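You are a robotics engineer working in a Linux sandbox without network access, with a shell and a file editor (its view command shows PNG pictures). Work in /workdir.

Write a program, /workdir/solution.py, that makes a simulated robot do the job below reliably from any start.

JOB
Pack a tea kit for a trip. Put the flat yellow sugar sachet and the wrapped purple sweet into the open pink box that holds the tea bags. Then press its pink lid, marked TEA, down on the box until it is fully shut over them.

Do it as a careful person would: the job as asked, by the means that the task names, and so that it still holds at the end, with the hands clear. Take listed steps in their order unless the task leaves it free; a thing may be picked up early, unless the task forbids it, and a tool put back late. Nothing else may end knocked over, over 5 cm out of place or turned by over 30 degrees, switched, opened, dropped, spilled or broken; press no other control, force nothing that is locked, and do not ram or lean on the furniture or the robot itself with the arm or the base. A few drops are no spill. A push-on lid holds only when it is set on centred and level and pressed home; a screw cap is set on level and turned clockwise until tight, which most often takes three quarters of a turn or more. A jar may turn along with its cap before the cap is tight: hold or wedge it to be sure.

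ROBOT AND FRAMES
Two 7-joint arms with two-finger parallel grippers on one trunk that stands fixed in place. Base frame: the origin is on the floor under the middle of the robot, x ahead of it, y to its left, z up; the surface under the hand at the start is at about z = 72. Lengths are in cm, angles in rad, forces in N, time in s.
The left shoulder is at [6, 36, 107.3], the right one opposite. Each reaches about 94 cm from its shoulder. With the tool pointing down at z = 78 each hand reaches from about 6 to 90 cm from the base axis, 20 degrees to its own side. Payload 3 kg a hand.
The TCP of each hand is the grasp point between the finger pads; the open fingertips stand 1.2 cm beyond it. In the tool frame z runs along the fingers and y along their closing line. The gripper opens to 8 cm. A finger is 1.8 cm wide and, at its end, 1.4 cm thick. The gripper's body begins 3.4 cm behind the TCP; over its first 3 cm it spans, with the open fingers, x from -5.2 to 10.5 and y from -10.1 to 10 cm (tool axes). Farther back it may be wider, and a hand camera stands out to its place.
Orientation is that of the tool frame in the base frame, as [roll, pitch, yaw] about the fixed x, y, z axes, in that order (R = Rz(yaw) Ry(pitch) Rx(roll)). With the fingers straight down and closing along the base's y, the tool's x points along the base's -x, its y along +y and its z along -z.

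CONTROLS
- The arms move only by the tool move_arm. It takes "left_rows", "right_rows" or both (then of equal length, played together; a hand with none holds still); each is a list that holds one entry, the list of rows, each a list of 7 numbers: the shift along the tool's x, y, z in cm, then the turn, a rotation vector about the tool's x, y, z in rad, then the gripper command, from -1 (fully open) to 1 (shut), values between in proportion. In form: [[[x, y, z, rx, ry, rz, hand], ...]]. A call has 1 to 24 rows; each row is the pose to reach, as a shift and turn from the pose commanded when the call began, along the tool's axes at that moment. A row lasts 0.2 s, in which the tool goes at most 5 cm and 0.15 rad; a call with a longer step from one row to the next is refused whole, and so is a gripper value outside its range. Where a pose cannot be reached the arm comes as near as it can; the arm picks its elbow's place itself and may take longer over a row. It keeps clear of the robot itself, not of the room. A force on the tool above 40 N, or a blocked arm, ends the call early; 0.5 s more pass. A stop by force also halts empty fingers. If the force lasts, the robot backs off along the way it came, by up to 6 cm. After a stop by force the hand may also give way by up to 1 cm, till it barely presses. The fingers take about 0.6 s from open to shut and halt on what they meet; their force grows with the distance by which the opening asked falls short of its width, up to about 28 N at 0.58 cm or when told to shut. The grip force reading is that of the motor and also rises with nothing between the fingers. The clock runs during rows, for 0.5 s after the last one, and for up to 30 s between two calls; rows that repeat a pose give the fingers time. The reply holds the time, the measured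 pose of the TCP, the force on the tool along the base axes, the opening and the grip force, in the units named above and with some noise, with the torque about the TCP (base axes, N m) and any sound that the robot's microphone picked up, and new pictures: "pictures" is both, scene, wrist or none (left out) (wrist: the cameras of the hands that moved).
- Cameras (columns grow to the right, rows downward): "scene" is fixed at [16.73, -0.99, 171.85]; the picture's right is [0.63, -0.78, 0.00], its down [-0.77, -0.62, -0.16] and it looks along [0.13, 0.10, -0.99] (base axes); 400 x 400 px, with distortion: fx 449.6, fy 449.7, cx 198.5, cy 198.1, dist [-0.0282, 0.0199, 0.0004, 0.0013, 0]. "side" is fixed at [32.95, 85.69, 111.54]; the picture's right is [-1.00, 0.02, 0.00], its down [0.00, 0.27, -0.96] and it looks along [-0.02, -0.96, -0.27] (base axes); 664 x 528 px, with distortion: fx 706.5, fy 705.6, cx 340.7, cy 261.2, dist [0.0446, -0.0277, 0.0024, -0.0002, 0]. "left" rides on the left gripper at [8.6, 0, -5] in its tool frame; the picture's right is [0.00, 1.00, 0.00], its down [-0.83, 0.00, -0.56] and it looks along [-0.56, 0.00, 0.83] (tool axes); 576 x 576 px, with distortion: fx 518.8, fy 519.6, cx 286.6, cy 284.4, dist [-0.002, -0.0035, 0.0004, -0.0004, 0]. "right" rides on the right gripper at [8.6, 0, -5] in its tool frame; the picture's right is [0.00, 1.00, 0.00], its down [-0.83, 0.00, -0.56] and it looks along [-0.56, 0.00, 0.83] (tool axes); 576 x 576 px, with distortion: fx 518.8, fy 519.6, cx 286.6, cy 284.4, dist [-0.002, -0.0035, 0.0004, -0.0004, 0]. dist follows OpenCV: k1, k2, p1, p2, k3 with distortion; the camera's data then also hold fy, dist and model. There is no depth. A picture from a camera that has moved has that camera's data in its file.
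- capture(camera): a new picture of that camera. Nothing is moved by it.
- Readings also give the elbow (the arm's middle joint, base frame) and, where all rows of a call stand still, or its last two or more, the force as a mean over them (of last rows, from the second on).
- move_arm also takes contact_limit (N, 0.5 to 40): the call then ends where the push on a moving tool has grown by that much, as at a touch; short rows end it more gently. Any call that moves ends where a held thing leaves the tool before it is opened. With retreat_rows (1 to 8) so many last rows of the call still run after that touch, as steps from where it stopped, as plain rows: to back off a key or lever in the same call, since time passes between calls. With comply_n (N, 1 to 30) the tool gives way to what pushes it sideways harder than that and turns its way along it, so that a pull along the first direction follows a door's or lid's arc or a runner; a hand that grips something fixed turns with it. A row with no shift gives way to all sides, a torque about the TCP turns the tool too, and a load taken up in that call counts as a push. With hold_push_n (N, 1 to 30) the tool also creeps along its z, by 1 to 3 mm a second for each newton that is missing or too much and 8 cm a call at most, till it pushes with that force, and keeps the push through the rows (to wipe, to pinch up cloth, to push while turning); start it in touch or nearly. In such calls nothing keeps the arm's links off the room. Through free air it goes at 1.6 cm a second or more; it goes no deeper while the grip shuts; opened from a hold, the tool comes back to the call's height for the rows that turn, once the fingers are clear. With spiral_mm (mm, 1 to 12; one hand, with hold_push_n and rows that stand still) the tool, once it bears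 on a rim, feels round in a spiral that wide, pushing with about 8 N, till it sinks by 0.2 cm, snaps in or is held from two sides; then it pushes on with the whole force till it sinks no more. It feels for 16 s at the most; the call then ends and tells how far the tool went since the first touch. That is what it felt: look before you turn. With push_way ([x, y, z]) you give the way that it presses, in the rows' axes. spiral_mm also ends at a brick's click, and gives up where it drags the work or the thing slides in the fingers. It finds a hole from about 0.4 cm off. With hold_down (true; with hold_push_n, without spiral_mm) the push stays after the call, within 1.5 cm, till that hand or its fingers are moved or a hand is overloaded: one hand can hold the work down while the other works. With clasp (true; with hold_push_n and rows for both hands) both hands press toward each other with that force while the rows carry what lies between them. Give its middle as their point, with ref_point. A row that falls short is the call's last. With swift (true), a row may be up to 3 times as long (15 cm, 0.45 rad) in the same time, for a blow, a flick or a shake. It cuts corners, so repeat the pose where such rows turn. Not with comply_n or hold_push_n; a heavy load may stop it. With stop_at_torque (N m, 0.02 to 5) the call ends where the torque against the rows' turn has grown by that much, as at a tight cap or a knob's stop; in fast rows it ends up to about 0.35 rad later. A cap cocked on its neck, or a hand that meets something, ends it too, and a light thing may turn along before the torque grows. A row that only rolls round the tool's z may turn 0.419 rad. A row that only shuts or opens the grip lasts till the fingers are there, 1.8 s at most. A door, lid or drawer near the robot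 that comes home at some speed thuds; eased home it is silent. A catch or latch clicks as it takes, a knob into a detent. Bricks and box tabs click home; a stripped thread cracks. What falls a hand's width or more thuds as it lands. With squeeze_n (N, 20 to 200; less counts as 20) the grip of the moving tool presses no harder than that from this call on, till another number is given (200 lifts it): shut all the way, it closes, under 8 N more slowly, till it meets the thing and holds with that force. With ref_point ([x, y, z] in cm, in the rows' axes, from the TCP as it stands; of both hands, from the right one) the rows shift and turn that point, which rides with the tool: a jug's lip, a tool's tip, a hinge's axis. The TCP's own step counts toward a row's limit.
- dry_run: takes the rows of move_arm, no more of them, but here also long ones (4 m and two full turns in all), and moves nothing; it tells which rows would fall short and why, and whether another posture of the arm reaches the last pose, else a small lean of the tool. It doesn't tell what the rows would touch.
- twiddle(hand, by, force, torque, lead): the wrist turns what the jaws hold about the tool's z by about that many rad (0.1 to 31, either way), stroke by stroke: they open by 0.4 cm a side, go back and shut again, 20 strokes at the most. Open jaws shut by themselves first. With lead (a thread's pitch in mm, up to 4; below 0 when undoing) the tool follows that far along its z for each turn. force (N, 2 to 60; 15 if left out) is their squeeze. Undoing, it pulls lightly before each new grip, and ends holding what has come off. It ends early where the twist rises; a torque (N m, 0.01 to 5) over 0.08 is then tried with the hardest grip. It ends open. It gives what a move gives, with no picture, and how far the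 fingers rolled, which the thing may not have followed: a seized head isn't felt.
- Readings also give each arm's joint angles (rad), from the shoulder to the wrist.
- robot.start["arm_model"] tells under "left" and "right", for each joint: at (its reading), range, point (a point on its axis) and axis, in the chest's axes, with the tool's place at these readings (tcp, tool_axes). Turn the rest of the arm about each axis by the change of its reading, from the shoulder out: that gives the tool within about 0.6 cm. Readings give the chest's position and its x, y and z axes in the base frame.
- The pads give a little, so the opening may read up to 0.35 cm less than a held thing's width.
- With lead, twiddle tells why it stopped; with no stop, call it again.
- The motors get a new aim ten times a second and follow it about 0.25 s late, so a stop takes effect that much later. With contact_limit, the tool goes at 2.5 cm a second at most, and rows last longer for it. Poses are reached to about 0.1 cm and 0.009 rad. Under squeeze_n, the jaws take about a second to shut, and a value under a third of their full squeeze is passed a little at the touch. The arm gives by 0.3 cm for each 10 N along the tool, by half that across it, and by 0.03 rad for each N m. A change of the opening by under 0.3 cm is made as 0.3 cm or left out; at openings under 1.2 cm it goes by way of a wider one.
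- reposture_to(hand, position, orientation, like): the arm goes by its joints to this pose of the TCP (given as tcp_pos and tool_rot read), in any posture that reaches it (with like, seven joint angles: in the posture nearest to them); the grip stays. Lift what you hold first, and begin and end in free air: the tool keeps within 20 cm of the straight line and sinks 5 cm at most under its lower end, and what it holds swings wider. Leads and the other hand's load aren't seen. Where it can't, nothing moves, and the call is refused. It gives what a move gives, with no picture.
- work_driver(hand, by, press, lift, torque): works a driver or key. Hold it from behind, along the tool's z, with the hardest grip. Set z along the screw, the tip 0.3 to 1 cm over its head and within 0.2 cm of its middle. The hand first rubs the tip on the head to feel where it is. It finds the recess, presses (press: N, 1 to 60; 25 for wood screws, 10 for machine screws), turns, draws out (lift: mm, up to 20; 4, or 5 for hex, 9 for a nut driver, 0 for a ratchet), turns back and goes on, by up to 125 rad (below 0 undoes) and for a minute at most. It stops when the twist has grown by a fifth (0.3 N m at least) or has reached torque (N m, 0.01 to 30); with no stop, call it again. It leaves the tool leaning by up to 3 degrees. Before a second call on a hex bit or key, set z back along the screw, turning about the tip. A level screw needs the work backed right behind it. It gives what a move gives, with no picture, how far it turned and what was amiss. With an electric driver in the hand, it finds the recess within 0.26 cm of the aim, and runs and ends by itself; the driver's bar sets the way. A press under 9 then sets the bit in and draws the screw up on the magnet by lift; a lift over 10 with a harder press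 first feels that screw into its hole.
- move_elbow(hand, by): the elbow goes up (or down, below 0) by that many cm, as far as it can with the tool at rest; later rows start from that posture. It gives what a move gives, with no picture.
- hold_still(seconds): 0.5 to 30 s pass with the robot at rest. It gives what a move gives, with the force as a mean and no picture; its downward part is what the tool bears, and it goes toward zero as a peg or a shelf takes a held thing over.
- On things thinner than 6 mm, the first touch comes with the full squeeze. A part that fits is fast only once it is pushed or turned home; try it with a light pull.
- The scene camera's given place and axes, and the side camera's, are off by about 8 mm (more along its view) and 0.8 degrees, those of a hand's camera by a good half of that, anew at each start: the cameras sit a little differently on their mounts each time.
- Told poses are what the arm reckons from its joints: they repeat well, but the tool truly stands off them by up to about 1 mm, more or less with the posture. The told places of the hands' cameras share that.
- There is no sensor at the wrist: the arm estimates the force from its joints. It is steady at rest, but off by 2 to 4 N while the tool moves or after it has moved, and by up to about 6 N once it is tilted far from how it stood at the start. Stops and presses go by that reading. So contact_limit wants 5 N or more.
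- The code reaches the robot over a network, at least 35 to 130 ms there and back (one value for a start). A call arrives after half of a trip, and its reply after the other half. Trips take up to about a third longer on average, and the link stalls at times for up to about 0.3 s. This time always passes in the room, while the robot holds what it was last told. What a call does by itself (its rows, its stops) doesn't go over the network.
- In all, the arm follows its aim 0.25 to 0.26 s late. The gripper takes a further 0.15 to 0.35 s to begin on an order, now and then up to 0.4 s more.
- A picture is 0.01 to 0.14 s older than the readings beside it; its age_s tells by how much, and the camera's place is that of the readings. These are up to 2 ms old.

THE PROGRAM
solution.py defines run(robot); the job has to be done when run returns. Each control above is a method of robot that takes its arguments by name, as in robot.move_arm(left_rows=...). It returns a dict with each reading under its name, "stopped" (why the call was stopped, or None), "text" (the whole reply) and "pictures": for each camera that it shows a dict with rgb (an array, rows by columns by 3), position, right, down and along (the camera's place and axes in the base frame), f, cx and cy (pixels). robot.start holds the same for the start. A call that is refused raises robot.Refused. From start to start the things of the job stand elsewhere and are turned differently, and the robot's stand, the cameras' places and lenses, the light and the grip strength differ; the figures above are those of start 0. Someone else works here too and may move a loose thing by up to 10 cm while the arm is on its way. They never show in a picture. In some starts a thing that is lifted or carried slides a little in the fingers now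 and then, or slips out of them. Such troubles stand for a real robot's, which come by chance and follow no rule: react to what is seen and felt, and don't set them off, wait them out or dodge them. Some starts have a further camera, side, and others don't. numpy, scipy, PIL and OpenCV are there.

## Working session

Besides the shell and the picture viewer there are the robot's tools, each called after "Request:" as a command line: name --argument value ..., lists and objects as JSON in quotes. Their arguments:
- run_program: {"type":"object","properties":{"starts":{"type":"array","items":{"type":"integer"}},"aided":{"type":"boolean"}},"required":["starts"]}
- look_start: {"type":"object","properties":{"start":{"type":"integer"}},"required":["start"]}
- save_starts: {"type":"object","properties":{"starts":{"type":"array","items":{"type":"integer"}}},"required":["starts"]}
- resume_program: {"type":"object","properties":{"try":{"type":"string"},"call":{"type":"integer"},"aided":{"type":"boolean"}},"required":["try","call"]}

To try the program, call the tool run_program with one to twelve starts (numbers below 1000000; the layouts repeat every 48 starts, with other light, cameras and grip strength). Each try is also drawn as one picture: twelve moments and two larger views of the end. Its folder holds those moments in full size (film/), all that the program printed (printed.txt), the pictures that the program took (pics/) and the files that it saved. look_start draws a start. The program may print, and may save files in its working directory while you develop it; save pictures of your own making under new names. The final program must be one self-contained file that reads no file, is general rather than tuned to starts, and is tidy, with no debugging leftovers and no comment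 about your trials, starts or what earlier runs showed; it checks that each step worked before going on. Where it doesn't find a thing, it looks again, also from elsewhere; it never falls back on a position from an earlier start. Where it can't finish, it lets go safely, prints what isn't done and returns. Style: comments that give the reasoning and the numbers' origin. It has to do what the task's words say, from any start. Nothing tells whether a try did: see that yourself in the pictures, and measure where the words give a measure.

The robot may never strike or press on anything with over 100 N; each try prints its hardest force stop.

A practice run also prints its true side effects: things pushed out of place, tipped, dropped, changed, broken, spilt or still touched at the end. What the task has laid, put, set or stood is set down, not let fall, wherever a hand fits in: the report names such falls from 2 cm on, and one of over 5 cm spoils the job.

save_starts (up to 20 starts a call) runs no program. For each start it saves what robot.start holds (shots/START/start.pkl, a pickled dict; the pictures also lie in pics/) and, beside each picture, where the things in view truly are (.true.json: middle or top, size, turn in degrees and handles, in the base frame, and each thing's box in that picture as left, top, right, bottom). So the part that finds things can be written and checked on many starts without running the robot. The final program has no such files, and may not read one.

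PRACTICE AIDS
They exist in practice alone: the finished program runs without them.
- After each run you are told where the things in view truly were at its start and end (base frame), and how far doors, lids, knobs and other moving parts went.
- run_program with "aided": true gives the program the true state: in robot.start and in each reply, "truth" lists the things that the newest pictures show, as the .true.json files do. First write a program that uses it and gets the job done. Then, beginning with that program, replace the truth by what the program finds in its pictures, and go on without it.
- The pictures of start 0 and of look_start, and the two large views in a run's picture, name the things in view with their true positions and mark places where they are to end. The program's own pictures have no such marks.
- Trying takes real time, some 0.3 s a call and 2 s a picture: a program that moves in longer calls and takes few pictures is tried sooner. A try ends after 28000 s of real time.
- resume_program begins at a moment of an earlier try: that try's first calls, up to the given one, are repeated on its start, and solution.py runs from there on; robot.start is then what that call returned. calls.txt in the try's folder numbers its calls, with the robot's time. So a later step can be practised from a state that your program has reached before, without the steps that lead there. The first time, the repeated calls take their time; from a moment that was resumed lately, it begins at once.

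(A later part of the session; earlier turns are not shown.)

```bash
cd /workdir; cat src/b_vision.py
```

```text
# -------------------------------------------------------------------- vision

def sample(image, pixels, outside=0.0):
    return ndimage.map_coordinates(np.asarray(image, np.float32), [pixels[..., 1], pixels[..., 0]],
                                   order=1, cval=outside)


class Shot:
    """One picture, its camera, and the colour masks drawn from it."""

    def __init__(self, picture, camera=None, casts=None):
        self.rgb = np.asarray(picture["rgb"], np.float32)
        axes = np.column_stack([picture["right"], picture["down"], picture["along"]])
        told = pose(picture["position"], Rotation.from_matrix(axes).as_matrix())
        self.camera = told if camera is None else camera
        self.focal = np.array([picture["f"], picture.get("fy", picture["f"])], float)
        self.centre = np.array([picture["cx"], picture["cy"]], float)
        self.dist = np.array(picture.get("dist", np.zeros(5)), float)
        self.casts = [] if casts is None else casts             # what this camera's pictures said of its cast
        self.fingers = np.zeros(self.rgb.shape[:2], bool)       # covered by the fingers
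        self.hidden = np.zeros(self.rgb.shape[:2], bool)        # covered by something in the hand

    def project(self, points):
        local = (points - self.camera[:3, 3]) @ self.camera[:3, :3]
        depth = np.maximum(local[..., 2], 0.1)
        x, y = (np.clip(local[..., i] / depth, -1.5, 1.5) for i in (0, 1))
        k1, k2, p1, p2, k3 = self.dist
        r2 = x * x + y * y
        scale = 1 + r2 * (k1 + r2 * (k2 + r2 * k3))
        return np.stack([x * scale + 2 * p1 * x * y + p2 * (r2 + 2 * x * x),
                         y * scale + 2 * p2 * x * y + p1 * (r2 + 2 * y * y)], -1) * self.focal + self.centre

    def on_level(self, pixels, z):
        """Where the rays through these pixels meet the level plane at height z."""
        plain = (np.asarray(pixels, float).reshape(-1, 1, 2) - self.centre) / self.focal
        plain = cv2.undistortPoints(plain, np.eye(3), self.dist)[:, 0]
        rays = np.c_[plain, np.ones(len(plain))] @ self.camera[:3, :3].T
        return self.camera[:3, 3] + rays * ((z - self.camera[2, 3]) / np.minimum(rays[:, 2:], -0.05))

    def pixels_per_cm(self, point):
        return self.focal[0] / np.linalg.norm(point - self.camera[:3, 3])

    def holds(self, pixels, border=0):
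        size = np.array(self.rgb.shape[1::-1])
        return ((pixels >= border) & (pixels <= size - 1 - border)).all(-1)

    def region(self, points):
        """The part of the picture that the convex hull of these points covers."""
        mask = np.zeros(self.rgb.shape[:2], np.uint8)
        cv2.fillConvexPoly(mask, cv2.convexHull(self.project(points).round().astype(np.int32)), 1)
        return mask > 0

    @cached_property
    def tones(self):
        """ln(red/green), ln(blue/green), and brightness as a multiple of the table's.

        Ratios do not depend on exposure or shade. The table is the darker part
        of what is not pink, so that part gives its brightness and the camera's
        colour cast. Sheen tints it too, so the cast is the median over all of the
        camera's pictures, and only 70 % of it is taken out.
        """
        smooth = cv2.GaussianBlur(self.rgb, (0, 0), 0.8) + 4
        value = smooth.max(2)
        red, blue = np.log(smooth[..., 0] / smooth[..., 1]), np.log(smooth[..., 2] / smooth[..., 1])
        dark = np.percentile(value, 20)
        table = value < 1.25 * dark
        self.casts.append([np.median(red[table]) - 0.03, np.median(blue[table]) + 0.06])
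        cast = np.clip(0.7 * np.median(self.casts, 0), -0.06, 0.06)
        red, blue = red - cast[0], blue - cast[1]
        return red, blue, value / np.percentile(value[table | (red + blue < 0.11)], 25)

    @cached_property
    def rosy(self):
        """Pink in hue, however dark: shaded walls, but also their mirror image in the table."""
        red, blue, _ = self.tones
        return (red > 0.06) & (red + blue > 0.11) & (blue > -0.05) & (blue < red + 0.04)

    @cached_property
    def masks(self):
        """Typical (red, blue) tones: pink (0.17, 0.06), purple (0.11, 0.31), yellow
        (0, -1.3); the table (0.04, -0.06), cups (-0.07, 0), the sponge's foam (0.1, -0.6).
        """
        red, blue, light = self.tones
        pink = self.rosy & (light > 1.6)
        purple = (red > 0.0) & (blue > 0.17) & (blue > red + 0.07) & (light > 1.4)
        yellow = (abs(red) < 0.16) & (blue < -0.8) & (light > 1.1)
        return {BOX: pink, LID: pink, SHUT_BOX: pink, SWEET: purple, SACHET: yellow}

    @cached_property
    def labels(self):
        """Bright patches that are bluer than what lies all round them: paper and print on a pink lid."""
        red, blue, light = self.tones
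        bluish = cv2.GaussianBlur((blue - red).astype(np.float32), (0, 0), 1.2)
        patches = (cv2.morphologyEx(bluish, cv2.MORPH_TOPHAT, np.ones((45, 45))) > 0.07) & (light > 1.6)
        return ndimage.binary_closing(patches, np.ones((7, 7)))       # in bright light only the print shows

    @cached_property
    def pink_solids(self):
        """Pink things as filled areas: labels and the box's inside count too."""
        closed = cv2.morphologyEx((self.masks[BOX] & ~self.hidden).astype(np.uint8), cv2.MORPH_CLOSE, np.ones((5, 5)))
        return ndimage.binary_fill_holes(closed)

    @cached_property
    def bare(self):
        """Bare table: dark, not pink, and part of a wide area without a sharp edge.

        A cup's shaded wall can be nearly as dark, but its outline fences it off.
        """
        light = self.tones[2]
        level = cv2.GaussianBlur(np.log(light).astype(np.float32), (0, 0), 1.2)
        sharp = cv2.morphologyEx(level, cv2.MORPH_GRADIENT, np.ones((3, 3))) > 0.12      # twice the grain
        parts, _ = ndimage.label(~(sharp | self.fingers | (light > 2.0) | (self.rosy & (light > 1.2))))
        wide = np.bincount(parts.ravel()) > 0.06 * parts.size                     # more than a cup's inside
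        return ndimage.binary_dilation(wide[parts] & (parts > 0), iterations=2)

    def silhouette(self, name, where, spacing):
        """Points of a shape (its own frame) on its outline in the picture, and outward normals."""
        shape = SHAPES[name]
        pixels = self.project(apply(where, shape))
        first = cv2.convexHull(pixels.astype(np.float32), returnPoints=False)[:, 0]
        second = np.roll(first, -1)
        sides = pixels[second] - pixels[first]
        lengths = np.linalg.norm(sides, axis=1) + 1e-9
        ends = np.cumsum(lengths)
        along = np.arange(spacing / 2, ends[-1], spacing)
        side = np.searchsorted(ends, along)
        left = ((ends[side] - along) / lengths[side])[:, None]
        normals = np.c_[sides[side, 1], -sides[side, 0]] / lengths[side, None]
        return shape[first[side]] * left + shape[second[side]] * (1 - left), normals

    def edges(self, name, where, reach):
        """Look up to reach pixels across a pink shape's outline for its true edge.

        That is the steepest drop in brightness from something rosy to something
        not pink. Drops are compared as ratios, so the shaded foot of a wall wins
        over a crease higher up. Returns outline points, their normals, the edge
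        pixels, and how many points were in view.
        """
        points, normals = self.silhouette(name, where, 5.0)
        pixels = self.project(apply(where, points))
        seen = self.holds(pixels, 8) & (sample(self.hidden, pixels) == 0)
        points, normals, pixels = points[seen], normals[seen], pixels[seen]
        across = np.arange(-reach - 1.5, reach + 1.6, 0.5)

        def profile(image, shift):
            return sample(image, pixels[:, None] + normals[:, None] * (across + shift)[:, None], np.nan)

        bright = cv2.GaussianBlur(self.rgb[..., 0], (0, 0), 0.7) + 4
        before, after = profile(bright, -1), profile(bright, 1)
        drop = np.nan_to_num(before - after)
        valid = ((np.fmax(profile(self.rosy, -2), profile(self.rosy, -6)) > 0.5) & (drop > 6)
                 & (profile(self.tones[2], -3) > 1.0) & (profile(self.masks[name], 5) < 0.5))
        merit = np.where(valid, drop / np.nan_to_num(before + after, nan=1.0), 0)[:, 3:-3]
        window = merit.argmax(1)[:, None] + np.arange(7)
        weight = np.take_along_axis(drop, window, 1)
        weight = np.maximum(weight - weight.max(1, keepdims=True) / 2, 1e-9)
        found = pixels + normals * ((weight * across[window]).sum(1) / weight.sum(1))[:, None]
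        good = merit.any(1)
        return points[good], normals[good], found[good], len(points)


def fit_edges(name, shots, placing, spread, reaches):
    """Adjust some numbers until a shape's outline lies on the edges in the shots.

    placing(numbers, shot) gives the shape's pose; the numbers start at zero and
    are expected within spread of it. Returns them and, for each shot, the share
    of the outline in view that has an edge within 1.5 pixels.
    """
    spread = np.asarray(spread, float)
    numbers = np.zeros(len(spread))

    def gaps(trial):
        return [((shot.project(apply(placing(trial, shot), points)) - found) * normals).sum(1)
                for shot, (points, normals, found, _) in zip(shots, edges)]

    for reach in reaches:
        edges = [shot.edges(name, placing(numbers, shot), reach) for shot in shots]
        for _ in range(4):
            gap = np.concatenate(gaps(numbers))
            slope = np.column_stack([(np.concatenate(gaps(numbers + nudge)) - gap) / 1e-4
                                     for nudge in 1e-4 * np.eye(len(numbers))])
            # Cauchy weights: edges of other things nearby must not pull.
            weight = 1 / (1 + (gap / max(0.7, reach / 4)) ** 2)
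            numbers = numbers - np.linalg.solve(slope.T @ (slope * weight[:, None]) + np.diag(spread ** -2),
                                                slope.T @ (gap * weight) + numbers / spread ** 2)
    return numbers, [(abs(gap) < 1.5).sum() / max(edge[3], 30) for gap, edge in zip(gaps(numbers), edges)]


# How far a pose may give in a fit: x, y, z, then turns about them. A thing on
# the table is level, but the arm's told pose is off by up to 1 mm.
STANDING = (2, 2, 0.02, 0.001, 0.001, 0.5)
ROUGHLY_STANDING = (2, 2, 0.15, 0.002, 0.002, 0.5)
IN_HAND = (1, 0.1, 0.2, 0.01, 0.1, 0.02)


def fit(name, shot, guess, spread=STANDING, reaches=(24, 12, 6, 3, 2)):
    numbers, (support,) = fit_edges(name, [shot], lambda step, _: guess @ offset(step), spread, reaches)
    return guess @ offset(numbers), support


def best_match(name, shot, seed):
    """The place and turn near seed at which a pink shape best bounds a pink area."""
    solid = shot.pink_solids.astype(np.float32)
    scale = shot.pixels_per_cm(seed)
    grid = np.arange(-3, 3.1, 0.3)
    shifts = np.array([[x, y, 0] for x in grid for y in grid])
    best = (-np.inf, None)
    for yaw in np.radians(np.arange(0, 180, 7.5)):
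        where = upright(seed[0], seed[1], TABLE, yaw)
        points, normals = shot.silhouette(name, where, 0.8 * scale)
        pixels = shot.project(apply(where, points) + shifts[:, None])
        across = normals * max(0.3 * scale, 1.5)
        score = (sample(solid, pixels - across, 0.5) - sample(solid, pixels + across, 0.5)).mean(1)
        if score.max() > best[0]:
            best = (score.max(), upright(*(where[:3, 3] + shifts[score.argmax()]), yaw))
    return best


def spot_pink(name, shot):
    """Poses that the open box or the loose lid may have, the likeliest first."""
    depth = cv2.distanceTransform(np.pad(shot.pink_solids, 1).astype(np.uint8), cv2.DIST_L2, 5)[1:-1, 1:-1]
    found = []
    for _ in range(6):
        row, column = np.unravel_index(depth.argmax(), depth.shape)
        seed = shot.on_level([column, row], TABLE + (0.5 if name == LID else RIM / 2))[0]
        scale = shot.pixels_per_cm(seed)
        if depth[row, column] < 1.2 * scale:
            break
        score, where = best_match(name, shot, seed)
        cv2.circle(depth, (int(column), int(row)), int(4 * scale), 0, -1)
        depth[shot.region(apply(where, SHAPES[name]))] = 0
        # A lid is pink but for its label (7 % of it); the box shows its tea bags.
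        top = shot.region(apply(where, LID_TOP if name == LID else BOX_RIM))
        hollow = (top & ~shot.masks[name]).sum() / max(top.sum(), 1)
        if score > 0.3 and (hollow > 0.22) == (name == BOX):
            rival = best_match(SHUT_BOX, shot, seed)[0] if name == LID else 0.0
            found.append((score - max(rival - score, 0.0) * 3, where))
    return [where for _, where in sorted(found, key=lambda entry: -entry[0])]


# Length, width, area and height of the patch that marks a thing: all of the
# sachet and the sweet, and the label in the lid's middle.
MARKS = {SACHET: (10.0, 1.8, 17.0, 0.35), SWEET: (3.6, 2.0, 6.0, 0.6), LID: (3.6, 1.6, 5.5, LID_HEIGHT)}


def spot_marks(name, shot, base=TABLE):
    """Poses at height base that a thing may have by its mark, the best match in size first."""
    length, width, area, height = MARKS[name]
    mask = shot.labels if name == LID else shot.masks[name]
    mask = cv2.morphologyEx(mask.astype(np.uint8), cv2.MORPH_CLOSE, np.ones((3, 3)))
    found = []
    for contour in cv2.findContours(mask, cv2.RETR_LIST, cv2.CHAIN_APPROX_NONE)[0]:
        if len(contour) < 12:
            continue
        outline = shot.on_level(contour[:, 0], base + height)[:, :2].astype(np.float32)
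        moments = cv2.moments(outline)
        if not 0.2 * area < moments["m00"] < 2.0 * area or not fits_in(name, shot, contour[:, 0].astype(float)):
            continue
        yaw = 0.5 * np.arctan2(2 * moments["mu11"], moments["mu20"] - moments["mu02"])
        axes = np.array([[np.cos(yaw), np.sin(yaw)], [-np.sin(yaw), np.cos(yaw)]])
        low, high = (outline @ axes.T).min(0), (outline @ axes.T).max(0)
        misfit = abs(np.log((high - low) / [length, width])).sum()
        if misfit < 1.2:
            found.append((misfit, upright(*((low + high) / 2 @ axes), base, yaw)))
    return [where for _, where in sorted(found, key=lambda entry: entry[0])]


def fits_in(name, shot, contour):
    """A label has bright pink all round it. Its print is purple, but unlike the sweet it lies on white."""
    middle, light = contour.mean(0), shot.tones[2]
    if name == LID:
        return (sample(shot.masks[LID] & ~shot.labels, middle + (contour - middle) * 2.0) > 0.5).mean() > 0.85
    return np.median(sample(light, middle + (contour - middle) * 1.3)) < 1.2 * np.median(sample(light, contour)) + 0.8


def spot(name, shot):
    return spot_pink(name, shot) if name in (BOX, LID) else spot_marks(name, shot)


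def nearest(found, guess):
    """The pose nearest to guess, turned end for end if that suits it better; None if there is none."""
    if not found:
        return None
    best = min(found, key=lambda where: apart(where, guess))
    return upright(*best[:3, 3], yaw_of(guess) + wrap(yaw_of(best) - yaw_of(guess), np.pi))


def measure(name, shot, guess, least=0.7):
    """The pose of the thing on the table that a hand camera shows nearest to guess, or None."""
    found = spot(name, shot)
    if name in (BOX, LID):
        # The shut sugar box has the same lid, but 4 cm higher up it looks too big to fit.
        fits = [fit(name, shot, where, ROUGHLY_STANDING) for where in found + [at_height(guess, TABLE)]]
        found = [at_height(where, TABLE) for where, support in fits
                 if support > least and abs(where[2, 3] - TABLE) < 1.5]
    return nearest(found, guess)


def locate(name, shots, guess):
    """The pose near guess, at whatever height, on which views from several sides agree best; or None."""
    best = (1.5, None)          # two views must agree to within 0.4
    for z in TABLE + np.arange(0.0, 7.0, 0.2):
        found = [nearest(spot_marks(name, shot, z), guess) for shot in shots]
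        found = [where for where in found if where is not None and apart(where, guess) < 7.0]
        for where in found:
            votes = np.array([max(1 - apart(where, other) / 0.8, 0) for other in found])
            if votes.sum() > best[0]:
                steps = [step_of(np.linalg.inv(where) @ nearest([other], where)) for other in found]
                best = (votes.sum(), where @ offset(np.average(steps, 0, votes)))
    where = best[1]
    if name == LID and where is not None and where[2, 3] > ON_BOX:        # there its outline stands clear
        step, _ = fit_edges(LID, shots, lambda step, _: where @ offset(step), [0.3] * 3 + [0.1] * 3, (14, 8, 4, 2))
        print("   on box", where[:3, 3].round(2), step.round(3), np.round(_, 2))  #DBG
        return where @ upright(*step[:3], step[5])
    return where


def held_by_mark(name, shot, hand, before, lifted):
    """The pose of the sachet or the sweet in the frame of the hand that holds it; None if it is gone.

    Only the end toward the camera is in clear view. It is 1.9 to 2.0 wide, and
    seems 1.45 wide if the hand has risen by 2 without it.
    """
    length, _, _, height = MARKS[name]
    depth = -before[2, 3]
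    parts, _ = ndimage.label(ndimage.binary_closing(shot.masks[name], iterations=2))
    gap = shot.region(apply(hand, ring(2.0, 1.0, 0.0, height - depth, 0) + [0.5, 0, 0]))
    counts = np.bincount(parts[gap], minlength=2)[1:]
    if counts.max() < 0.25 * gap.sum():
        return None
    rows, columns = np.nonzero(parts == counts.argmax() + 1)
    points = apply(np.linalg.inv(hand), shot.on_level(np.c_[columns, rows], hand[2, 3] - depth + height))
    end = np.percentile(points[:, 0], 99.9)
    across = np.percentile(points[points[:, 0] > end - 0.8, 1], [0.1, 99.9])
    print("   held", name, round(end, 2), across.round(2), round(1.9 / max(across[1] - across[0], 0.1), 3), round(counts.max() / gap.sum(), 2))  #DBG
    if not 1.6 < across[1] - across[0] < 2.6:
        return None
    tip = np.array([end, across.mean(), height - depth])
    if name == SWEET and lifted:
        # Sliding down looks just like sliding toward the camera, but only the former has weight behind it.
        camera = apply(np.linalg.inv(hand), shot.camera[:3, 3])
        tip = camera + (tip - camera) * (before[0, 3] + length / 2 - camera[0]) / (end - camera[0])
        print("   tip", tip.round(2))  #DBG
    return upright(0, 0, tip[2] - height, np.arctan2(tip[1], tip[0])) @ upright(tip[0] - length / 2, 0, 0, 0)


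def lies_inside(name, shots, box):
    """Whether a thing shows within the box's opening and lies nowhere on its rim.

    A wall may hide it from all sides but one, and from one side it may seem to cover the rim.
    """
    within, over = [], []
    for shot in shots:
        where = fit(BOX, shot, box)[0]
        opening = shot.region(apply(where, ring(8.6, 6.0, 0.9, RIM)))
        rim = shot.region(apply(where, BOX_RIM)) & ~shot.region(apply(where, ring(8.8, 6.2, 1.0, RIM)))
        mask = shot.masks[name]
        if name == SWEET and rim.any():         # the box's light tints it pink, so it is judged against the rim
            red, blue, _ = shot.tones
            mask = ndimage.binary_opening((blue - red > np.median((blue - red)[rim]) + 0.12)
                                          & (blue > np.median(blue[rim]) + 0.08))
        pixel_area = shot.pixels_per_cm(where[:3, 3] + [0, 0, RIM]) ** -2
        within.append((mask & opening).sum() * pixel_area)
        over.append((mask & rim).sum() * pixel_area)
    print("   inside", name, np.round(within, 2), np.round(over, 3))  #DBG
    return max(within) > (4.0 if name == SACHET else 0.7) and sum(area > 0.05 for area in over) < 2


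class Surroundings:
    """How far each spot round a thing lies from whatever could be in the hand's way.

    A point in space is free if some view shows bare table through it. Views
    from four sides thus carve out the neighbours' true outlines, and get rid of
    the glare on the table, which moves with the camera.
    """

    CELL, REACH = 0.2, 40.0

    def __init__(self, name, where, box, shots, older_shots):
        """Older shots only serve for tall things, which the job does not move."""
        ticks = np.arange(-self.REACH, self.REACH, self.CELL)
        self.spots = np.dstack(np.meshgrid(ticks, ticks)) + where[:2, 3]
        bare, low = [], []
        for shot in shots + older_shots:
            itself = ndimage.binary_dilation(shot.region(apply(where, SHAPES[name])), iterations=8)
            small = shot.pink_solids | shot.masks[SACHET] | shot.masks[SWEET]
            bare.append(itself | (shot.bare & ~small))
            low.append(bare[-1] | ndimage.binary_dilation(small | shot.rosy, iterations=3) & ~shot.fingers)
        # The thing itself may hide part of the box, so that is added from its known place.
        beside_box = (abs((self.spots - box[:2, 3]) @ box[:2, :2]) > [4.4, 3.1]).any(-1)
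        # Everything bars the fingers, but the hand's body passes over the boxes.
        self.to_any = self.distances(self.free(shots, bare, 0.6) & self.free(shots, bare, RIM - 0.2) & beside_box)
        self.to_tall = self.distances(self.free(shots + older_shots, low, SHUT_HEIGHT + 0.3))

    def free(self, shots, masks, height):
        points = np.dstack([self.spots, np.full(self.spots.shape[:2], TABLE + height)])
        return np.any([sample(mask, shot.project(points)) > 0.5 for shot, mask in zip(shots, masks)], 0)

    def distances(self, free):
        """Negative inside things. Specks thinner than a cup's handle are noise."""
        taken = ndimage.binary_opening(~free, np.ones((3, 3)))
        cells = ndimage.distance_transform_edt(~taken) - ndimage.distance_transform_edt(taken)
        return cells.astype(np.float32) * self.CELL

    def gap(self, distances, where, x_from, x_to, y_from, y_to):
        """The least distance within a rectangle in the frame of a pose."""
        part = np.mgrid[x_from:x_to:30j, y_from:y_to:30j, 0:0:1j].reshape(3, -1).T
        return sample(distances, (apply(where, part)[:, :2] - self.spots[0, 0]) / self.CELL).min()

    def room_for(self, name, where):
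        length, width = SHAPES[name][:, :2].max(0)
        return self.gap(self.to_any, where, -length, length, -width, width)

    def body_gap(self, distances, hand):
        return min(self.gap(distances, hand, -2.6, 2.6, -10.1, 10.1),
                   self.gap(distances, hand, -5.2, 10.5, -1.7, 1.7))        # the camera on its stalk

    def overhangs(self, hand, harmless):
        """Whether the hand's body would be over anything low but the things at these poses."""
        others = np.all([np.linalg.norm(self.spots - where[:2, 3], axis=-1) > 8.0 for where in harmless], 0)
        return self.body_gap(np.where(others & (self.to_tall > 1.5), self.to_any, 1.0), hand) < 0.4

    def clearance(self, hand, opening):
        """The least gap to a neighbour, for a hand lowered to the table at this pose."""
        inner, outer = opening / 2, opening / 2 + 2.6       # a finger thickens to 2.6 at its root
        return min(self.gap(self.to_any, hand, -1.0, 1.0, inner, outer),
                   self.gap(self.to_any, hand, -1.0, 1.0, -outer, -inner), self.body_gap(self.to_tall, hand))
```

```bash
cd /workdir; cat src/c_arm.py; tools/build.sh final; diff solution.py tmp/final_v3.py && echo same
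```

```text
# ---------------------------------------------------------------------- arms

FINGERS_DOWN = np.diag([1.0, -1.0, -1.0, 1.0])      # turns an upright frame into the tool's
FINGERTIP = 1.2                 # beyond the TCP
# A finger's outline from its pad outward, with 0.1 to spare: 1.4 thick at the tip, 2.6 at the root.
FINGER = np.array([[x, y, z] for x in (-1.0, 1.0) for y, z in ((-0.1, -1.3), (1.5, -1.3), (2.7, 3.4), (-0.1, 3.4))])
WIDE_OPEN = 8.0
CRUISE = TABLE + 14.0           # an empty hand passes 5 cm over the cups
# The TCP's level distance from the shoulder, fingers down: the elbow meets its
# stop at 29 and the arm is stretched out at 79.
NEAREST, FARTHEST = 31.0, 77.0
TOUCH = 6.0                     # the force reading is off by up to 4 N in motion


class Setback(Exception):
    """A step did not work out; the job looks again and repeats it."""


class Arm:
    """One arm. Its poses are upright frames at the TCP, with x toward the hand camera."""

    def __init__(self, robot, side):
        self.robot, self.side, self.reply = robot, side, robot.start
        self.sign = 1.0 if side == "left" else -1.0
        self.shoulder = np.array([6.0, 36.0 * self.sign])       # from the task
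        self.opening = WIDE_OPEN
        # The camera's pose on the hand. Its told place and the hand's differ by
        # up to 2 mm as the wrist turns, so it is read once and then calibrated.
        self.mount = np.linalg.inv(self.at) @ Shot(robot.start["pictures"][side]).camera
        self.calibrated = False
        self.casts = []             # the colour cast of each of its pictures
        self.snapped = False        # whether the microphone has heard a lid snap home

    def reading(self, name):
        return np.asarray(self.reply[f"{self.side}_{name}"], float)

    @property
    def at(self):
        turn = Rotation.from_euler("xyz", self.reading("tool_rot"))
        return pose(self.reading("tcp_pos"), turn.as_matrix()) @ FINGERS_DOWN

    @property
    def width(self):
        return float(self.reading("grip_width"))

    def polar(self, where):
        """Distance and heading from the shoulder, height, and the wrist's twist.

        The twist counts from the middle of the last joint's range of +-2.87.
        """
        away = where[:2, 3] - self.shoulder
        heading = np.arctan2(away[1], away[0])
        twist = wrap(yaw_of(where) - np.pi - heading + self.sign * np.pi / 4)
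        return np.array([np.linalg.norm(away), heading, where[2, 3], twist])

    def from_polar(self, distance, heading, z, twist):
        x, y = self.shoulder + distance * np.array([np.cos(heading), np.sin(heading)])
        return upright(x, y, z, twist + np.pi + heading - self.sign * np.pi / 4)

    def room(self, spots):
        """How far spots (x, y) lie inside the ring that this arm works well in."""
        distance = np.linalg.norm(spots - self.shoulder, axis=-1)
        return np.minimum(distance - NEAREST, FARTHEST - distance)

    def within_ring(self, where):
        distance, *rest = self.polar(where)
        return self.from_polar(np.clip(distance, NEAREST, FARTHEST), *rest)

    def easier_way(self, where):
        """All the things look the same after half a turn: pick the way that twists the wrist less."""
        return where if abs(self.polar(where)[3]) <= np.pi / 2 else where @ upright(0, 0, 0, np.pi)

    def above(self, where, z, back=0.0):
        """A pose over a place, turned like it, drawn back toward the camera's side, within the ring."""
        return self.within_ring(self.easier_way(at_height(where, z)) @ upright(back, 0, 0, 0))

    def follow(self, path, **options):
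        """Pass through these poses, one a row. Returns why the robot stopped early, or None."""
        grip = float(np.clip(1 - 2 * self.opening / WIDE_OPEN, -1, 1))
        for first in range(0, len(path), 24):
            to_tool = np.linalg.inv(self.at @ FINGERS_DOWN)
            rows = [[*map(float, step_of(to_tool @ where @ FINGERS_DOWN)), grip]
                    for where in path[first:first + 24]]
            self.reply = self.robot.move_arm(**{f"{self.side}_rows": [rows]}, **options)
            self.snapped |= "snap" in self.reply["text"]
            if self.reply["stopped"]:
                return self.reply["stopped"]
        return None

    def line(self, goal, step=3.0):
        """The poses on the straight way to a goal; a row may go 5 cm and 0.15 rad at most."""
        start = self.at
        change = step_of(np.linalg.inv(start) @ goal)
        count = int(max(np.linalg.norm(change[:3]) / step, np.linalg.norm(change[3:]) / 0.12)) + 1
        return [start @ offset(change * (k + 1) / count) for k in range(count)]

    def move(self, goal, step=3.0, **options):
        stopped = self.follow(self.line(goal, step), **options)
        if stopped:
            raise Setback(f"the {self.side} arm was stopped: {stopped}")

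    def settle(self, goal, within=0.04):
        """Friction leaves the arm up to 1 mm off after each move, so it corrects until it is there."""
        for _ in range(6):
            error = abs(step_of(np.linalg.inv(self.at) @ goal) * [1, 1, 0.5, 6, 6, 6]).max()
            if error < within:
                return
            if np.linalg.norm(self.reading("ft_force")) > TOUCH + 2.0:
                raise Setback(f"the {self.side} hand bears on something")
            self.move(goal)
        if error > 0.3:
            raise Setback(f"the {self.side} arm does not reach its goal")

    def feel(self, z, step, force=TOUCH):
        """Creep down toward height z; tells whether a touch ended that."""
        return self.follow(self.line(at_height(self.at, z), step), contact_limit=force) is not None

    def rise_to(self, z, step=3.0):
        self.move(at_height(self.at, z), step)

    def swing(self, goal, height):
        """The way across to a goal, no lower than height. It goes round the shoulder, so it stays in the ring."""
        start, end = self.polar(self.at), self.polar(goal)
        start[2], end[2] = max(start[2], height), max(end[2], height)
        change = end - start
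        length = np.linalg.norm([change[0], change[1] * max(start[0], end[0]), change[2]])
        count = int(max(length / 4.0, abs(change[1] + change[3]) / 0.12)) + 1
        return [self.from_polar(*(start + change * k / count)) for k in range(count + 1)]

    def travel(self, goal, height=CRUISE):
        """Up, across and down."""
        first, *path = self.swing(goal, height)
        if first[2, 3] > self.at[2, 3] + 0.3 or tilt_of(self.at) > 0.03:
            self.move(first)
        stopped = self.follow(path)
        if stopped:
            raise Setback(f"the {self.side} arm was stopped: {stopped}")
        if abs(step_of(np.linalg.inv(self.at) @ goal) / [1, 1, 1, 0.1, 0.1, 0.1]).max() > 0.3:
            self.move(goal)

    def plain_posture(self, where):
        """The joint angles that have the whole arm in one upright plane. The sizes are the arm model's."""
        distance, heading, z, twist = self.polar(where)
        out, up = distance - 8.8, z + 20.7 - 107.3          # from the shoulder to the wrist
        upper, fore, span = 32.66, 39.28, np.hypot(out, up)
        at_shoulder = np.arccos(np.clip((upper ** 2 + span ** 2 - fore ** 2) / (2 * upper * span), -1, 1))
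        at_elbow = np.arccos(np.clip((upper ** 2 + fore ** 2 - span ** 2) / (2 * upper * fore), -1, 1))
        lean = np.arctan2(out, up) - at_shoulder - 0.255    # both links are cranked at the elbow
        bend = np.pi - at_elbow + 0.467
        return np.array([-self.sign * heading, lean, 0, bend, 0, np.pi - lean - bend, self.sign * twist - np.pi / 4])

    def fly(self, goal):
        """Go by the joints to a pose high over the table.

        That undoes the drift of the elbow, which rows alone would let wander
        until a joint meets its stop or the other arm's way is barred.
        """
        if goal[2, 3] > self.at[2, 3] + 0.5:
            self.rise_to(goal[2, 3])
        angles = Rotation.from_matrix((goal @ FINGERS_DOWN)[:3, :3]).as_euler("xyz")
        try:
            self.reply = self.robot.reposture_to(hand=self.side, position=goal[:3, 3].tolist(),
                                                 orientation=angles.tolist(), like=self.plain_posture(goal).tolist())
        except self.robot.Refused:
            self.travel(goal)           # rows at least come as near as they can
        if self.reply["stopped"]:
            raise Setback(f"the {self.side} arm was stopped: {self.reply['stopped']}")

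    def park(self):
        """Out to the arm's own side and high: clear of the other arm and of the scene camera's view."""
        goal = self.from_polar(42.0, 0.6 * self.sign, TABLE + 30.0, self.sign * np.pi / 4)
        if np.linalg.norm(goal[:3, 3] - self.at[:3, 3]) > 1.0:
            self.fly(goal)

    def grip(self, opening, **options):
        self.opening = opening
        self.follow([self.at], **options)

    def pinch(self):
        """Hold the soft, 1.7 wide sachet by its own spring of about 1.3 N; the least squeeze would crush it.

        It keeps every dent, so the jaws stop just short of it, then close in their
        least and slowest steps until it pushes back. At the touch they may overshoot
        by 0.2 and would then open again, so they are told to stay where they landed.
        Empty, they read under 0.3 N.
        """
        self.grip(1.8, squeeze_n=200)
        for opening in (1.42, 1.1, 0.8, 0.5):
            self.grip(opening)
            forces = []
            for _ in range(4):
                self.grip(max(self.width, opening - 0.2))
                forces.append(self.reading("gripper_force"))
            print("   pinch", opening, self.width, np.array(forces))  #DBG
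            if np.mean(forces[1:]) > 0.6:
                return

    def look(self):
        """A picture from the hand camera. The row at rest keeps it from being older than the pose."""
        self.move(self.at, pictures="wrist")
        shot = Shot(self.reply["pictures"][self.side], self.at @ self.mount, self.casts)
        for side in (1, -1):
            shot.fingers |= shot.region(apply(self.at, (FINGER + [0, self.width / 2, 0]) * [1, side, 1]))
        return shot


1246 solution.py
same
```

```bash
cd /workdir; for f in xp.py xhead.py xres.py x4.py x11.py devtail.py; do echo "=== $f"; cat tools/$f; done; ls tools; ls runs/048_start5005; cat runs/048_start5005/printed.txt
```

```text
=== xp.py
MOUNTS={'left':[9.03893, -0.06783, 5.05585, 1.87688, -1.87521, -0.57835],'right':[8.47902, -0.28549, 5.83755, 1.88814, -1.87674, -0.56886]}
=== xhead.py

NAMES={SACHET:'yellow sugar sachet',SWEET:'wrapped sweet',LID:'pink tea box lid',BOX:'pink tea box'}
def true(r,n):
    x=[t for t in r['truth'] if t['name']==NAMES[n] and 'centre' in t][0]
    if 'corners' in x:
        c=np.array(x['corners']);e=[np.linalg.norm(c[i]-c[(i+1)%4]) for i in range(2)]
        i=int(np.argmax(e)); v=c[i]-c[i+1]+c[(i+3)%4]-c[(i+2)%4]; yaw=np.arctan2(v[1],v[0])
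    else: yaw=np.radians(x['yaw'])
    return upright(*x['centre'],yaw),x
def tell(r,n):
    T,x=true(r,n); return f"{n} {x['centre']} yaw {np.degrees(yaw_of(T)):.0f} tilt {x.get('tilt')} {x.get('foot_top_z',x.get('top_z'))}"
=== xres.py

def resumed(robot):
    robot.start=dict(robot.start); robot.start['pictures']={s:robot.capture(camera=s)['pictures'][s] for s in ('left','right')}
    job=Job(robot)
    for a in job.arms:
        a.mount=offset(np.array(MOUNTS[a.side])); a.calibrated=True
    return job
def state(job,tag):
    a=job.arm; a.travel(a.above(job.places[BOX],95,5.0)); a.look()
    B,b=true(a.reply,BOX); T,x=true(a.reply,LID); rel=np.linalg.inv(B)@T
    print(tag,'box',b['centre'],b['yaw'],b['tilt'],'lid rel',rel[:2,3].round(1),round(np.degrees(wrap(yaw_of(rel),np.pi))),'z',x['centre'][2],'tilt',x['tilt'],x['foot_top_z'])
    return B,T,x
=== x4.py

def run(robot):
    job=Job(robot); job.find(BOX); job.find(SACHET); job.find(SWEET); job.contents=None; job.is_packed(SACHET)
    rng=np.random.default_rng(int(abs(robot.start['left_tcp_pos'][0]*100))+SEED)
    for k in range(COUNT):
        n0=len(robot.log)
        if k and NAME!=LID and job.is_packed(NAME): print('packed')
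        if not job.insist(job.fetch,NAME): print('FAILED',tell(job.arm.reply,NAME)); break
        print(k,'held after',len(robot.log)-n0,'calls; box',np.round(job.places[BOX][:2,3],1))
        a=job.arm; box=job.places[BOX]
        r=rng.uniform(*RADII); 
        while True:
            t=rng.uniform(-np.pi,np.pi); xy=box[:2,3]+r*np.array([np.cos(t),np.sin(t)])
            if np.cos(t)>-0.2 and a.room(xy)>0: break
        yaw=yaw_of(box)+(rng.normal(0,0.1+0.06*r))+(0.52 if NAME==SACHET else 0)
        try:
            job.carry_to(upright(*xy,TABLE,yaw)); w=a.opening; z=a.at[2,3]
            a.grip(min(a.width+1,8)); a.grip(w)
        except Setback as e: print('slip',e)
        job.recover(); a.travel(a.above(upright(*xy,72,yaw),95)); a.look(); T,x=true(a.reply,NAME); rel=np.linalg.inv(box)@T
        print('DROP',k,'r %.1f z %.1f'%(r,z),tell(a.reply,NAME),'rel',rel[:2,3].round(1),round(np.degrees(wrap(yaw_of(rel),np.pi))),'call',len(robot.log))
        if (x.get('tilt') or 0)>80 and NAME==LID: break
    job.insist(job.use,None)
=== x11.py

def run(robot):
    job=resumed(robot); a=job.arms[0]; job.arm=a; a.grip(0.0)
    job.places[BOX]=upright(60.5,-3.4,72,np.radians(-10))
    for k in range(2):
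        B,T,x=state(job,'state')
        if x['tilt']<5: break
        job.places[BOX]=B=at_height(B,72)
        if MODE=='in':
            P=lambda y,z: a.easier_way(B@upright(1.0,y,z+FINGERTIP,np.pi/2))
            a.travel(at_height(P(0.8,0),HOVER),HOVER); print(a.feel(P(0,3.75)[2,3],0.2),a.at[2,3]-TABLE-FINGERTIP)
            z=a.at[2,3]-TABLE-FINGERTIP
            for y,z,s in ((1.9,z,0.2),(2.3,4.75,0.1),(3.3,4.75,0.15),(5.8,4.75,0.3)):
                a.move(P(y,z),s,contact_limit=TOUCH); a.look(); print(' ',y,z,tell(a.reply,LID),true(a.reply,BOX)[1]['centre'])
        else:
            sg=1 if k==0 else -1
            P=lambda x,z: a.easier_way(B@upright(sg*x,5.5,z+FINGERTIP,0))
            a.travel(at_height(P(7,0),HOVER),HOVER); print(a.feel(P(0,1.6)[2,3],0.3),a.at[2,3]-TABLE-FINGERTIP)
            for x,z,s in ((5.7,1.6,0.2),(4.7,2.6,0.1),(3.7,3.2,0.15),(0.7,3.2,0.3)):
                a.move(P(x,z),s,contact_limit=TOUCH); a.look(); print(' ',x,z,tell(a.reply,LID),true(a.reply,BOX)[1]['centre'])
        a.rise_to(HOVER)
    state(job,'end')
=== devtail.py


# ---- development logging (never part of the final file)
import pickle as _pk, time as _tm, traceback as _tb
class _Log:
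    def __init__(s, robot):
        s._r = robot; s.start = robot.start; s.Refused = robot.Refused; s.log = [('start', {}, robot.start)]
    def __getattr__(s, n):
        f = getattr(s._r, n)
        def call(**k):
            r = f(**k)
            st = [x.name for x in _tb.extract_stack()[:-1] if 'solution' in x.filename or x.filename.startswith('<')]
            s.log.append(('/'.join(st[2:]), {a: b for a, b in k.items()}, r))
            return r
        return call
np.set_printoptions(suppress=True, linewidth=200, legacy="1.25")
_run = run
def run(robot):
    g = _Log(robot)
    try:
        _run(g)
    finally:
        _pk.dump(g.log, open('log.pkl', 'wb'))
_print = print
def print(*a, **k):
    with open('dbg.txt', 'a') as f: _print(*a, file=f)
    if not str(a[0]).startswith(' '): _print(*a)
_print2 = print
def print(*a, **k):
    if str(a[0]).startswith('Setback'):
        with open('dbg.txt', 'a') as f: _print(*a, file=f)
        _print('S:', str(a[0])[9:62])
    else: _print2(*a, **k)
base.py
build.sh
calls.py
col.py
devtail.py
e1.py
e2.py
e3.py
e4.py
e5.py
ed.py
endst.py
feas.py
hold.py
lastpics.py
lib.py
mc.py
mc0.py
mk_sur.py
mont.py
moved.py
pinch.py
pinch2.py
pinch3.py
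post.py
shape.py
shape2.py
shape3.py
show.py
slips.py
summ.py
summ2.py
t_cast.py
t_dims.py
t_drift.py
t_f.py
t_fit.py
t_grain.py
t_hand.py
t_high.py
t_hl.py
t_hl2.py
t_hl3.py
t_hs.py
t_in.py
t_lab.py
t_lab2.py
t_lid.py
t_rel.py
t_slide.py
t_spot.py
t_sur.py
t_sur2.py
t_sw.py
widths.py
x1.py
x10.py
x11.py
x2.py
x3.py
x4.py
x5.py
x6.py
x7.py
x8.py
x9.py
xhead.py
xp.py
xq.py
xres.py
calls.txt
film
film.png
pics
printed.txt
solution.py
Setback: the left arm was stopped: stopped in row 12 (left hand): the held thing left the tool; the commanded pose is now the measured one.
Setback: the lid had to be pushed free first.
Setback: the lid had to be pushed free first.
Setback: row 1 steps farther than a row can; nothing moved.
Setback: the lid is no longer where it was.
Setback: the lid is no longer where it was.
Setback: the lid is no longer where it was.
Setback: row 1 steps farther than a row can; nothing moved.
Setback: the lid is no longer where it was.
Setback: the lid is no longer where it was.
Setback: the lid is no longer where it was.
Setback: the lid is no longer where it was.
Not done: the tea box is not shut.
```

```bash
cd /workdir; sed -n 120,260p runs/048_start5005/calls.txt | cut -c1-220; ls runs/048_start5005/pics | sed -n 40,100p | tr '\n' ' '
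```

```text
120 219.8 s reposture_to
121 220.6 s move_arm
122 225.7 s reposture_to
123 226.5 s move_arm
124 229.4 s reposture_to
125 230.3 s move_arm
126 236.7 s move_arm
127 237.7 s move_arm
128 238.5 s move_arm
129 240.8 s move_arm
130 241.6 s move_arm
131 244.2 s move_arm
132 246.4 s move_arm
133 247.8 s move_arm
134 248.6 s move_arm
135 250.1 s move_arm
136 250.9 s move_arm
137 252.0 s move_arm
138 255.4 s move_arm
139 256.2 s move_arm
140 257.5 s move_arm
141 258.7 s move_arm
142 259.7 s move_arm
143 261.3 s move_arm
144 262.5 s reposture_to
145 263.3 s move_arm
146 264.7 s reposture_to
147 265.5 s move_arm
148 268.7 s reposture_to
149 269.5 s move_arm
150 274.4 s reposture_to
151 275.2 s move_arm
152 278.1 s reposture_to
153 278.9 s move_arm
154 282.5 s move_arm
155 288.0 s move_arm
156 290.8 s move_arm
157 294.2 s move_arm
158 295.1 s move_arm
159 297.1 s move_arm
160 297.9 s move_arm
161 299.5 s move_arm
162 304.6 s reposture_to
163 305.4 s move_arm
164 308.5 s reposture_to
165 309.3 s move_arm
166 314.1 s reposture_to
167 315.0 s move_arm
168 317.9 s reposture_to
169 318.7 s move_arm
170 324.0 s move_arm
171 329.4 s move_arm
172 332.2 s move_arm
173 335.6 s move_arm
174 336.4 s move_arm
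175 338.5 s move_arm
176 339.3 s move_arm
177 340.9 s move_arm
178 343.9 s reposture_to
179 344.8 s move_arm
180 348.0 s reposture_to
181 348.9 s move_arm
182 354.0 s reposture_to
183 354.9 s move_arm
184 357.7 s reposture_to
185 358.6 s move_arm
186 365.9 s move_arm
187 367.4 s move_arm
188 371.6 s reposture_to
189 374.1 s reposture_to
190 374.9 s move_arm
191 376.4 s move_arm
192 379.2 s reposture_to
193 379.3 s capture
194 382.2 s reposture_to
195 383.0 s move_arm
196 386.3 s reposture_to
197 387.2 s move_arm
198 392.3 s reposture_to
199 393.1 s move_arm
200 396.0 s reposture_to
201 396.8 s move_arm
202 400.7 s move_arm
203 401.5 s move_arm
204 402.4 s move_arm
205 404.3 s move_arm
206 408.4 s reposture_to
207 410.9 s reposture_to
208 411.8 s move_arm
209 413.3 s move_arm
210 416.1 s reposture_to
211 416.3 s capture
212 419.9 s reposture_to
213 420.7 s move_arm
214 424.1 s reposture_to
215 424.9 s move_arm
216 430.0 s reposture_to
217 430.9 s move_arm
218 433.7 s reposture_to
219 434.5 s move_arm
220 438.4 s move_arm
221 439.3 s move_arm
222 440.1 s move_arm
223 441.8 s move_arm
224 446.3 s reposture_to
225 448.8 s reposture_to
226 449.6 s move_arm
227 451.3 s move_arm
228 453.9 s reposture_to
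229 454.0 s capture
230 456.9 s reposture_to
231 458.4 s move_arm
232 461.9 s reposture_to
233 462.7 s move_arm
234 467.8 s reposture_to
235 468.6 s move_arm
236 471.5 s reposture_to
237 472.3 s move_arm
238 476.0 s move_arm
239 476.9 s move_arm
240 477.7 s move_arm
241 479.4 s move_arm
242 483.6 s reposture_to
243 486.9 s reposture_to
244 488.5 s move_arm
245 490.0 s move_arm
246 492.8 s reposture_to
247 492.9 s capture
248 496.5 s reposture_to
249 497.3 s move_arm
250 500.7 s reposture_to
251 501.5 s move_arm
252 506.6 s reposture_to
253 507.5 s move_arm
254 510.3 s reposture_to
255 511.2 s move_arm
256 519.0 s move_arm
257 520.5 s move_arm
258 524.7 s reposture_to
259 528.0 s reposture_to
260 529.6 s move_arm
054_left.png 058_left.json 058_left.png 060_left.json 060_left.png 064_left.json 064_left.png 071_left.json 071_left.png 073_left.json 073_left.png 076_left.json 076_left.png 078_left.json 078_left.png 084_right.json 084_right.png 086_right.json 086_right.png 089_right.json 089_right.png 091_right.json 091_right.png 093_right.json 093_right.png 096_right.json 096_right.png 099_right.json 099_right.png 102_right.json 102_right.png 105_right.json 105_right.png 107_right.json 107_right.png 111_right.json 111_right.png 113_right.json 113_right.png 118_right.json 118_right.png 120_right.json 120_right.png 123_right.json 123_right.png 126_right.json 126_right.png 129_right.json 129_right.png 135_right.json 135_right.png 137_right.json 137_right.png 140_right.json 140_right.png 142_right.json 142_right.png 147_left.json 147_left.png 149_left.json 149_left.png 
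```

```bash
cd /workdir; grep -l "steps farther" runs/*/printed.txt; cat runs/0[34]*/printed.txt | grep -E "^(S:|Setback)" | sed 's/^Setback: //; s/^S: //' | cut -c1-50 | sort | uniq -c | sort -rn | head -40; du -sh runs; df -h . | tail -1; nproc
```

```text
runs/018_start3/printed.txt
runs/025_start2/printed.txt
runs/025_start24/printed.txt
runs/048_start5005/printed.txt
     40 the sweet has to be laid down and taken anew.
     16 the sachet is not in the fingers.
     10 the left arm was stopped: stopped in row 3 (left h
      7 the lid is no longer where it was.
      7 the lid has to be laid down and taken anew.
      2 the sweet is not in the fingers.
      2 the sachet is nowhere to be seen.
      2 the lid had to be pushed free first.
      2 the left arm was stopped: stopped in row 9 (left h
      2 the left arm was stopped: stopped in row 1 (left h
      2 row 1 steps farther than a row can; nothing moved.
      1 the sweet does not lie inside the box.
      1 the right arm was stopped: stopped in row 2 (right
      1 the left arm was stopped: stopped in row 4 (left h
      1 the left arm was stopped: stopped in row 14 (left 
      1 the left arm was stopped: stopped in row 12 (left 
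18G	runs
/dev/vda        252G   21G   61G  25% /
2
```

View /workdir/runs/048_start5005/pics/147_left.png

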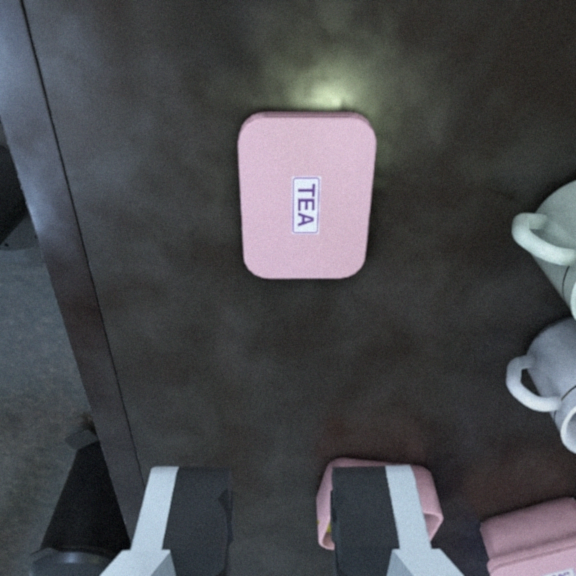

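```bash
cd /workdir; ls runs/048_start5005/pics | grep png | sed -n 45,100p | tr '\n' ' '; cat tools/mont.py; ls runs/052_start5005 runs/049_start5005
```

```text
135_right.png 137_right.png 140_right.png 142_right.png 147_left.png 149_left.png 151_left.png 154_left.png 157_left.png 159_left.png 164_left.png 166_left.png 170_left.png 176_left.png 178_left.png 180_left.png 183_left.png 185_left.png 197_left.png 199_left.png 201_left.png 203_left.png 215_left.png 217_left.png 219_left.png 221_left.png 228_right.png 231_scene.png 233_left.png 235_left.png 237_left.png 239_left.png 243_left.png 247_right.png 250_scene.png 252_left.png 254_left.png 256_left.png 258_left.png 262_left.png 266_right.png 269_scene.png 271_left.png 273_left.png 275_left.png 277_left.png 280_left.png 285_right.png 288_scene.png 290_left.png 292_left.png 294_left.png 296_left.png 303_right.png 306_scene.png 308_left.png import sys,cv2,numpy as np
def mont(ims,cols,size=None,labels=None):
    if size: ims=[cv2.resize(i,size,interpolation=cv2.INTER_AREA if size[0]<i.shape[1] else cv2.INTER_CUBIC) for i in ims]
    ims=[i.copy() for i in ims]
    if labels:
        for i,l in zip(ims,labels): cv2.putText(i,str(l),(3,14),0,0.5,(0,255,255),1)
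    while len(ims)%cols: ims.append(np.zeros_like(ims[0]))
    return np.vstack([np.hstack(ims[i:i+cols]) for i in range(0,len(ims),cols)])
if __name__=='__main__':
    out,cols,w=sys.argv[1],int(sys.argv[2]),int(sys.argv[3]); fs=sys.argv[4:]
    ims=[cv2.imread(f) for f in fs]
    cv2.imwrite(out,mont(ims,cols,(w,int(w*ims[0].shape[0]/ims[0].shape[1])),[f[-26:] for f in fs]))
runs/049_start5005:
calls.txt
dbg.txt
film
film.png
log.pkl
pics
printed.txt
solution.py

runs/052_start5005:
calls.txt
dbg.txt
film
film.png
log.pkl
pics
printed.txt
solution.py
```

```bash
cd /workdir; P=runs/048_start5005/pics; python3 tools/mont.py tmp/a.png 4 400 $P/{164,166,170,176,178,180,183,185,197,199,201,203}_left.png
```

```text
(no output)
```

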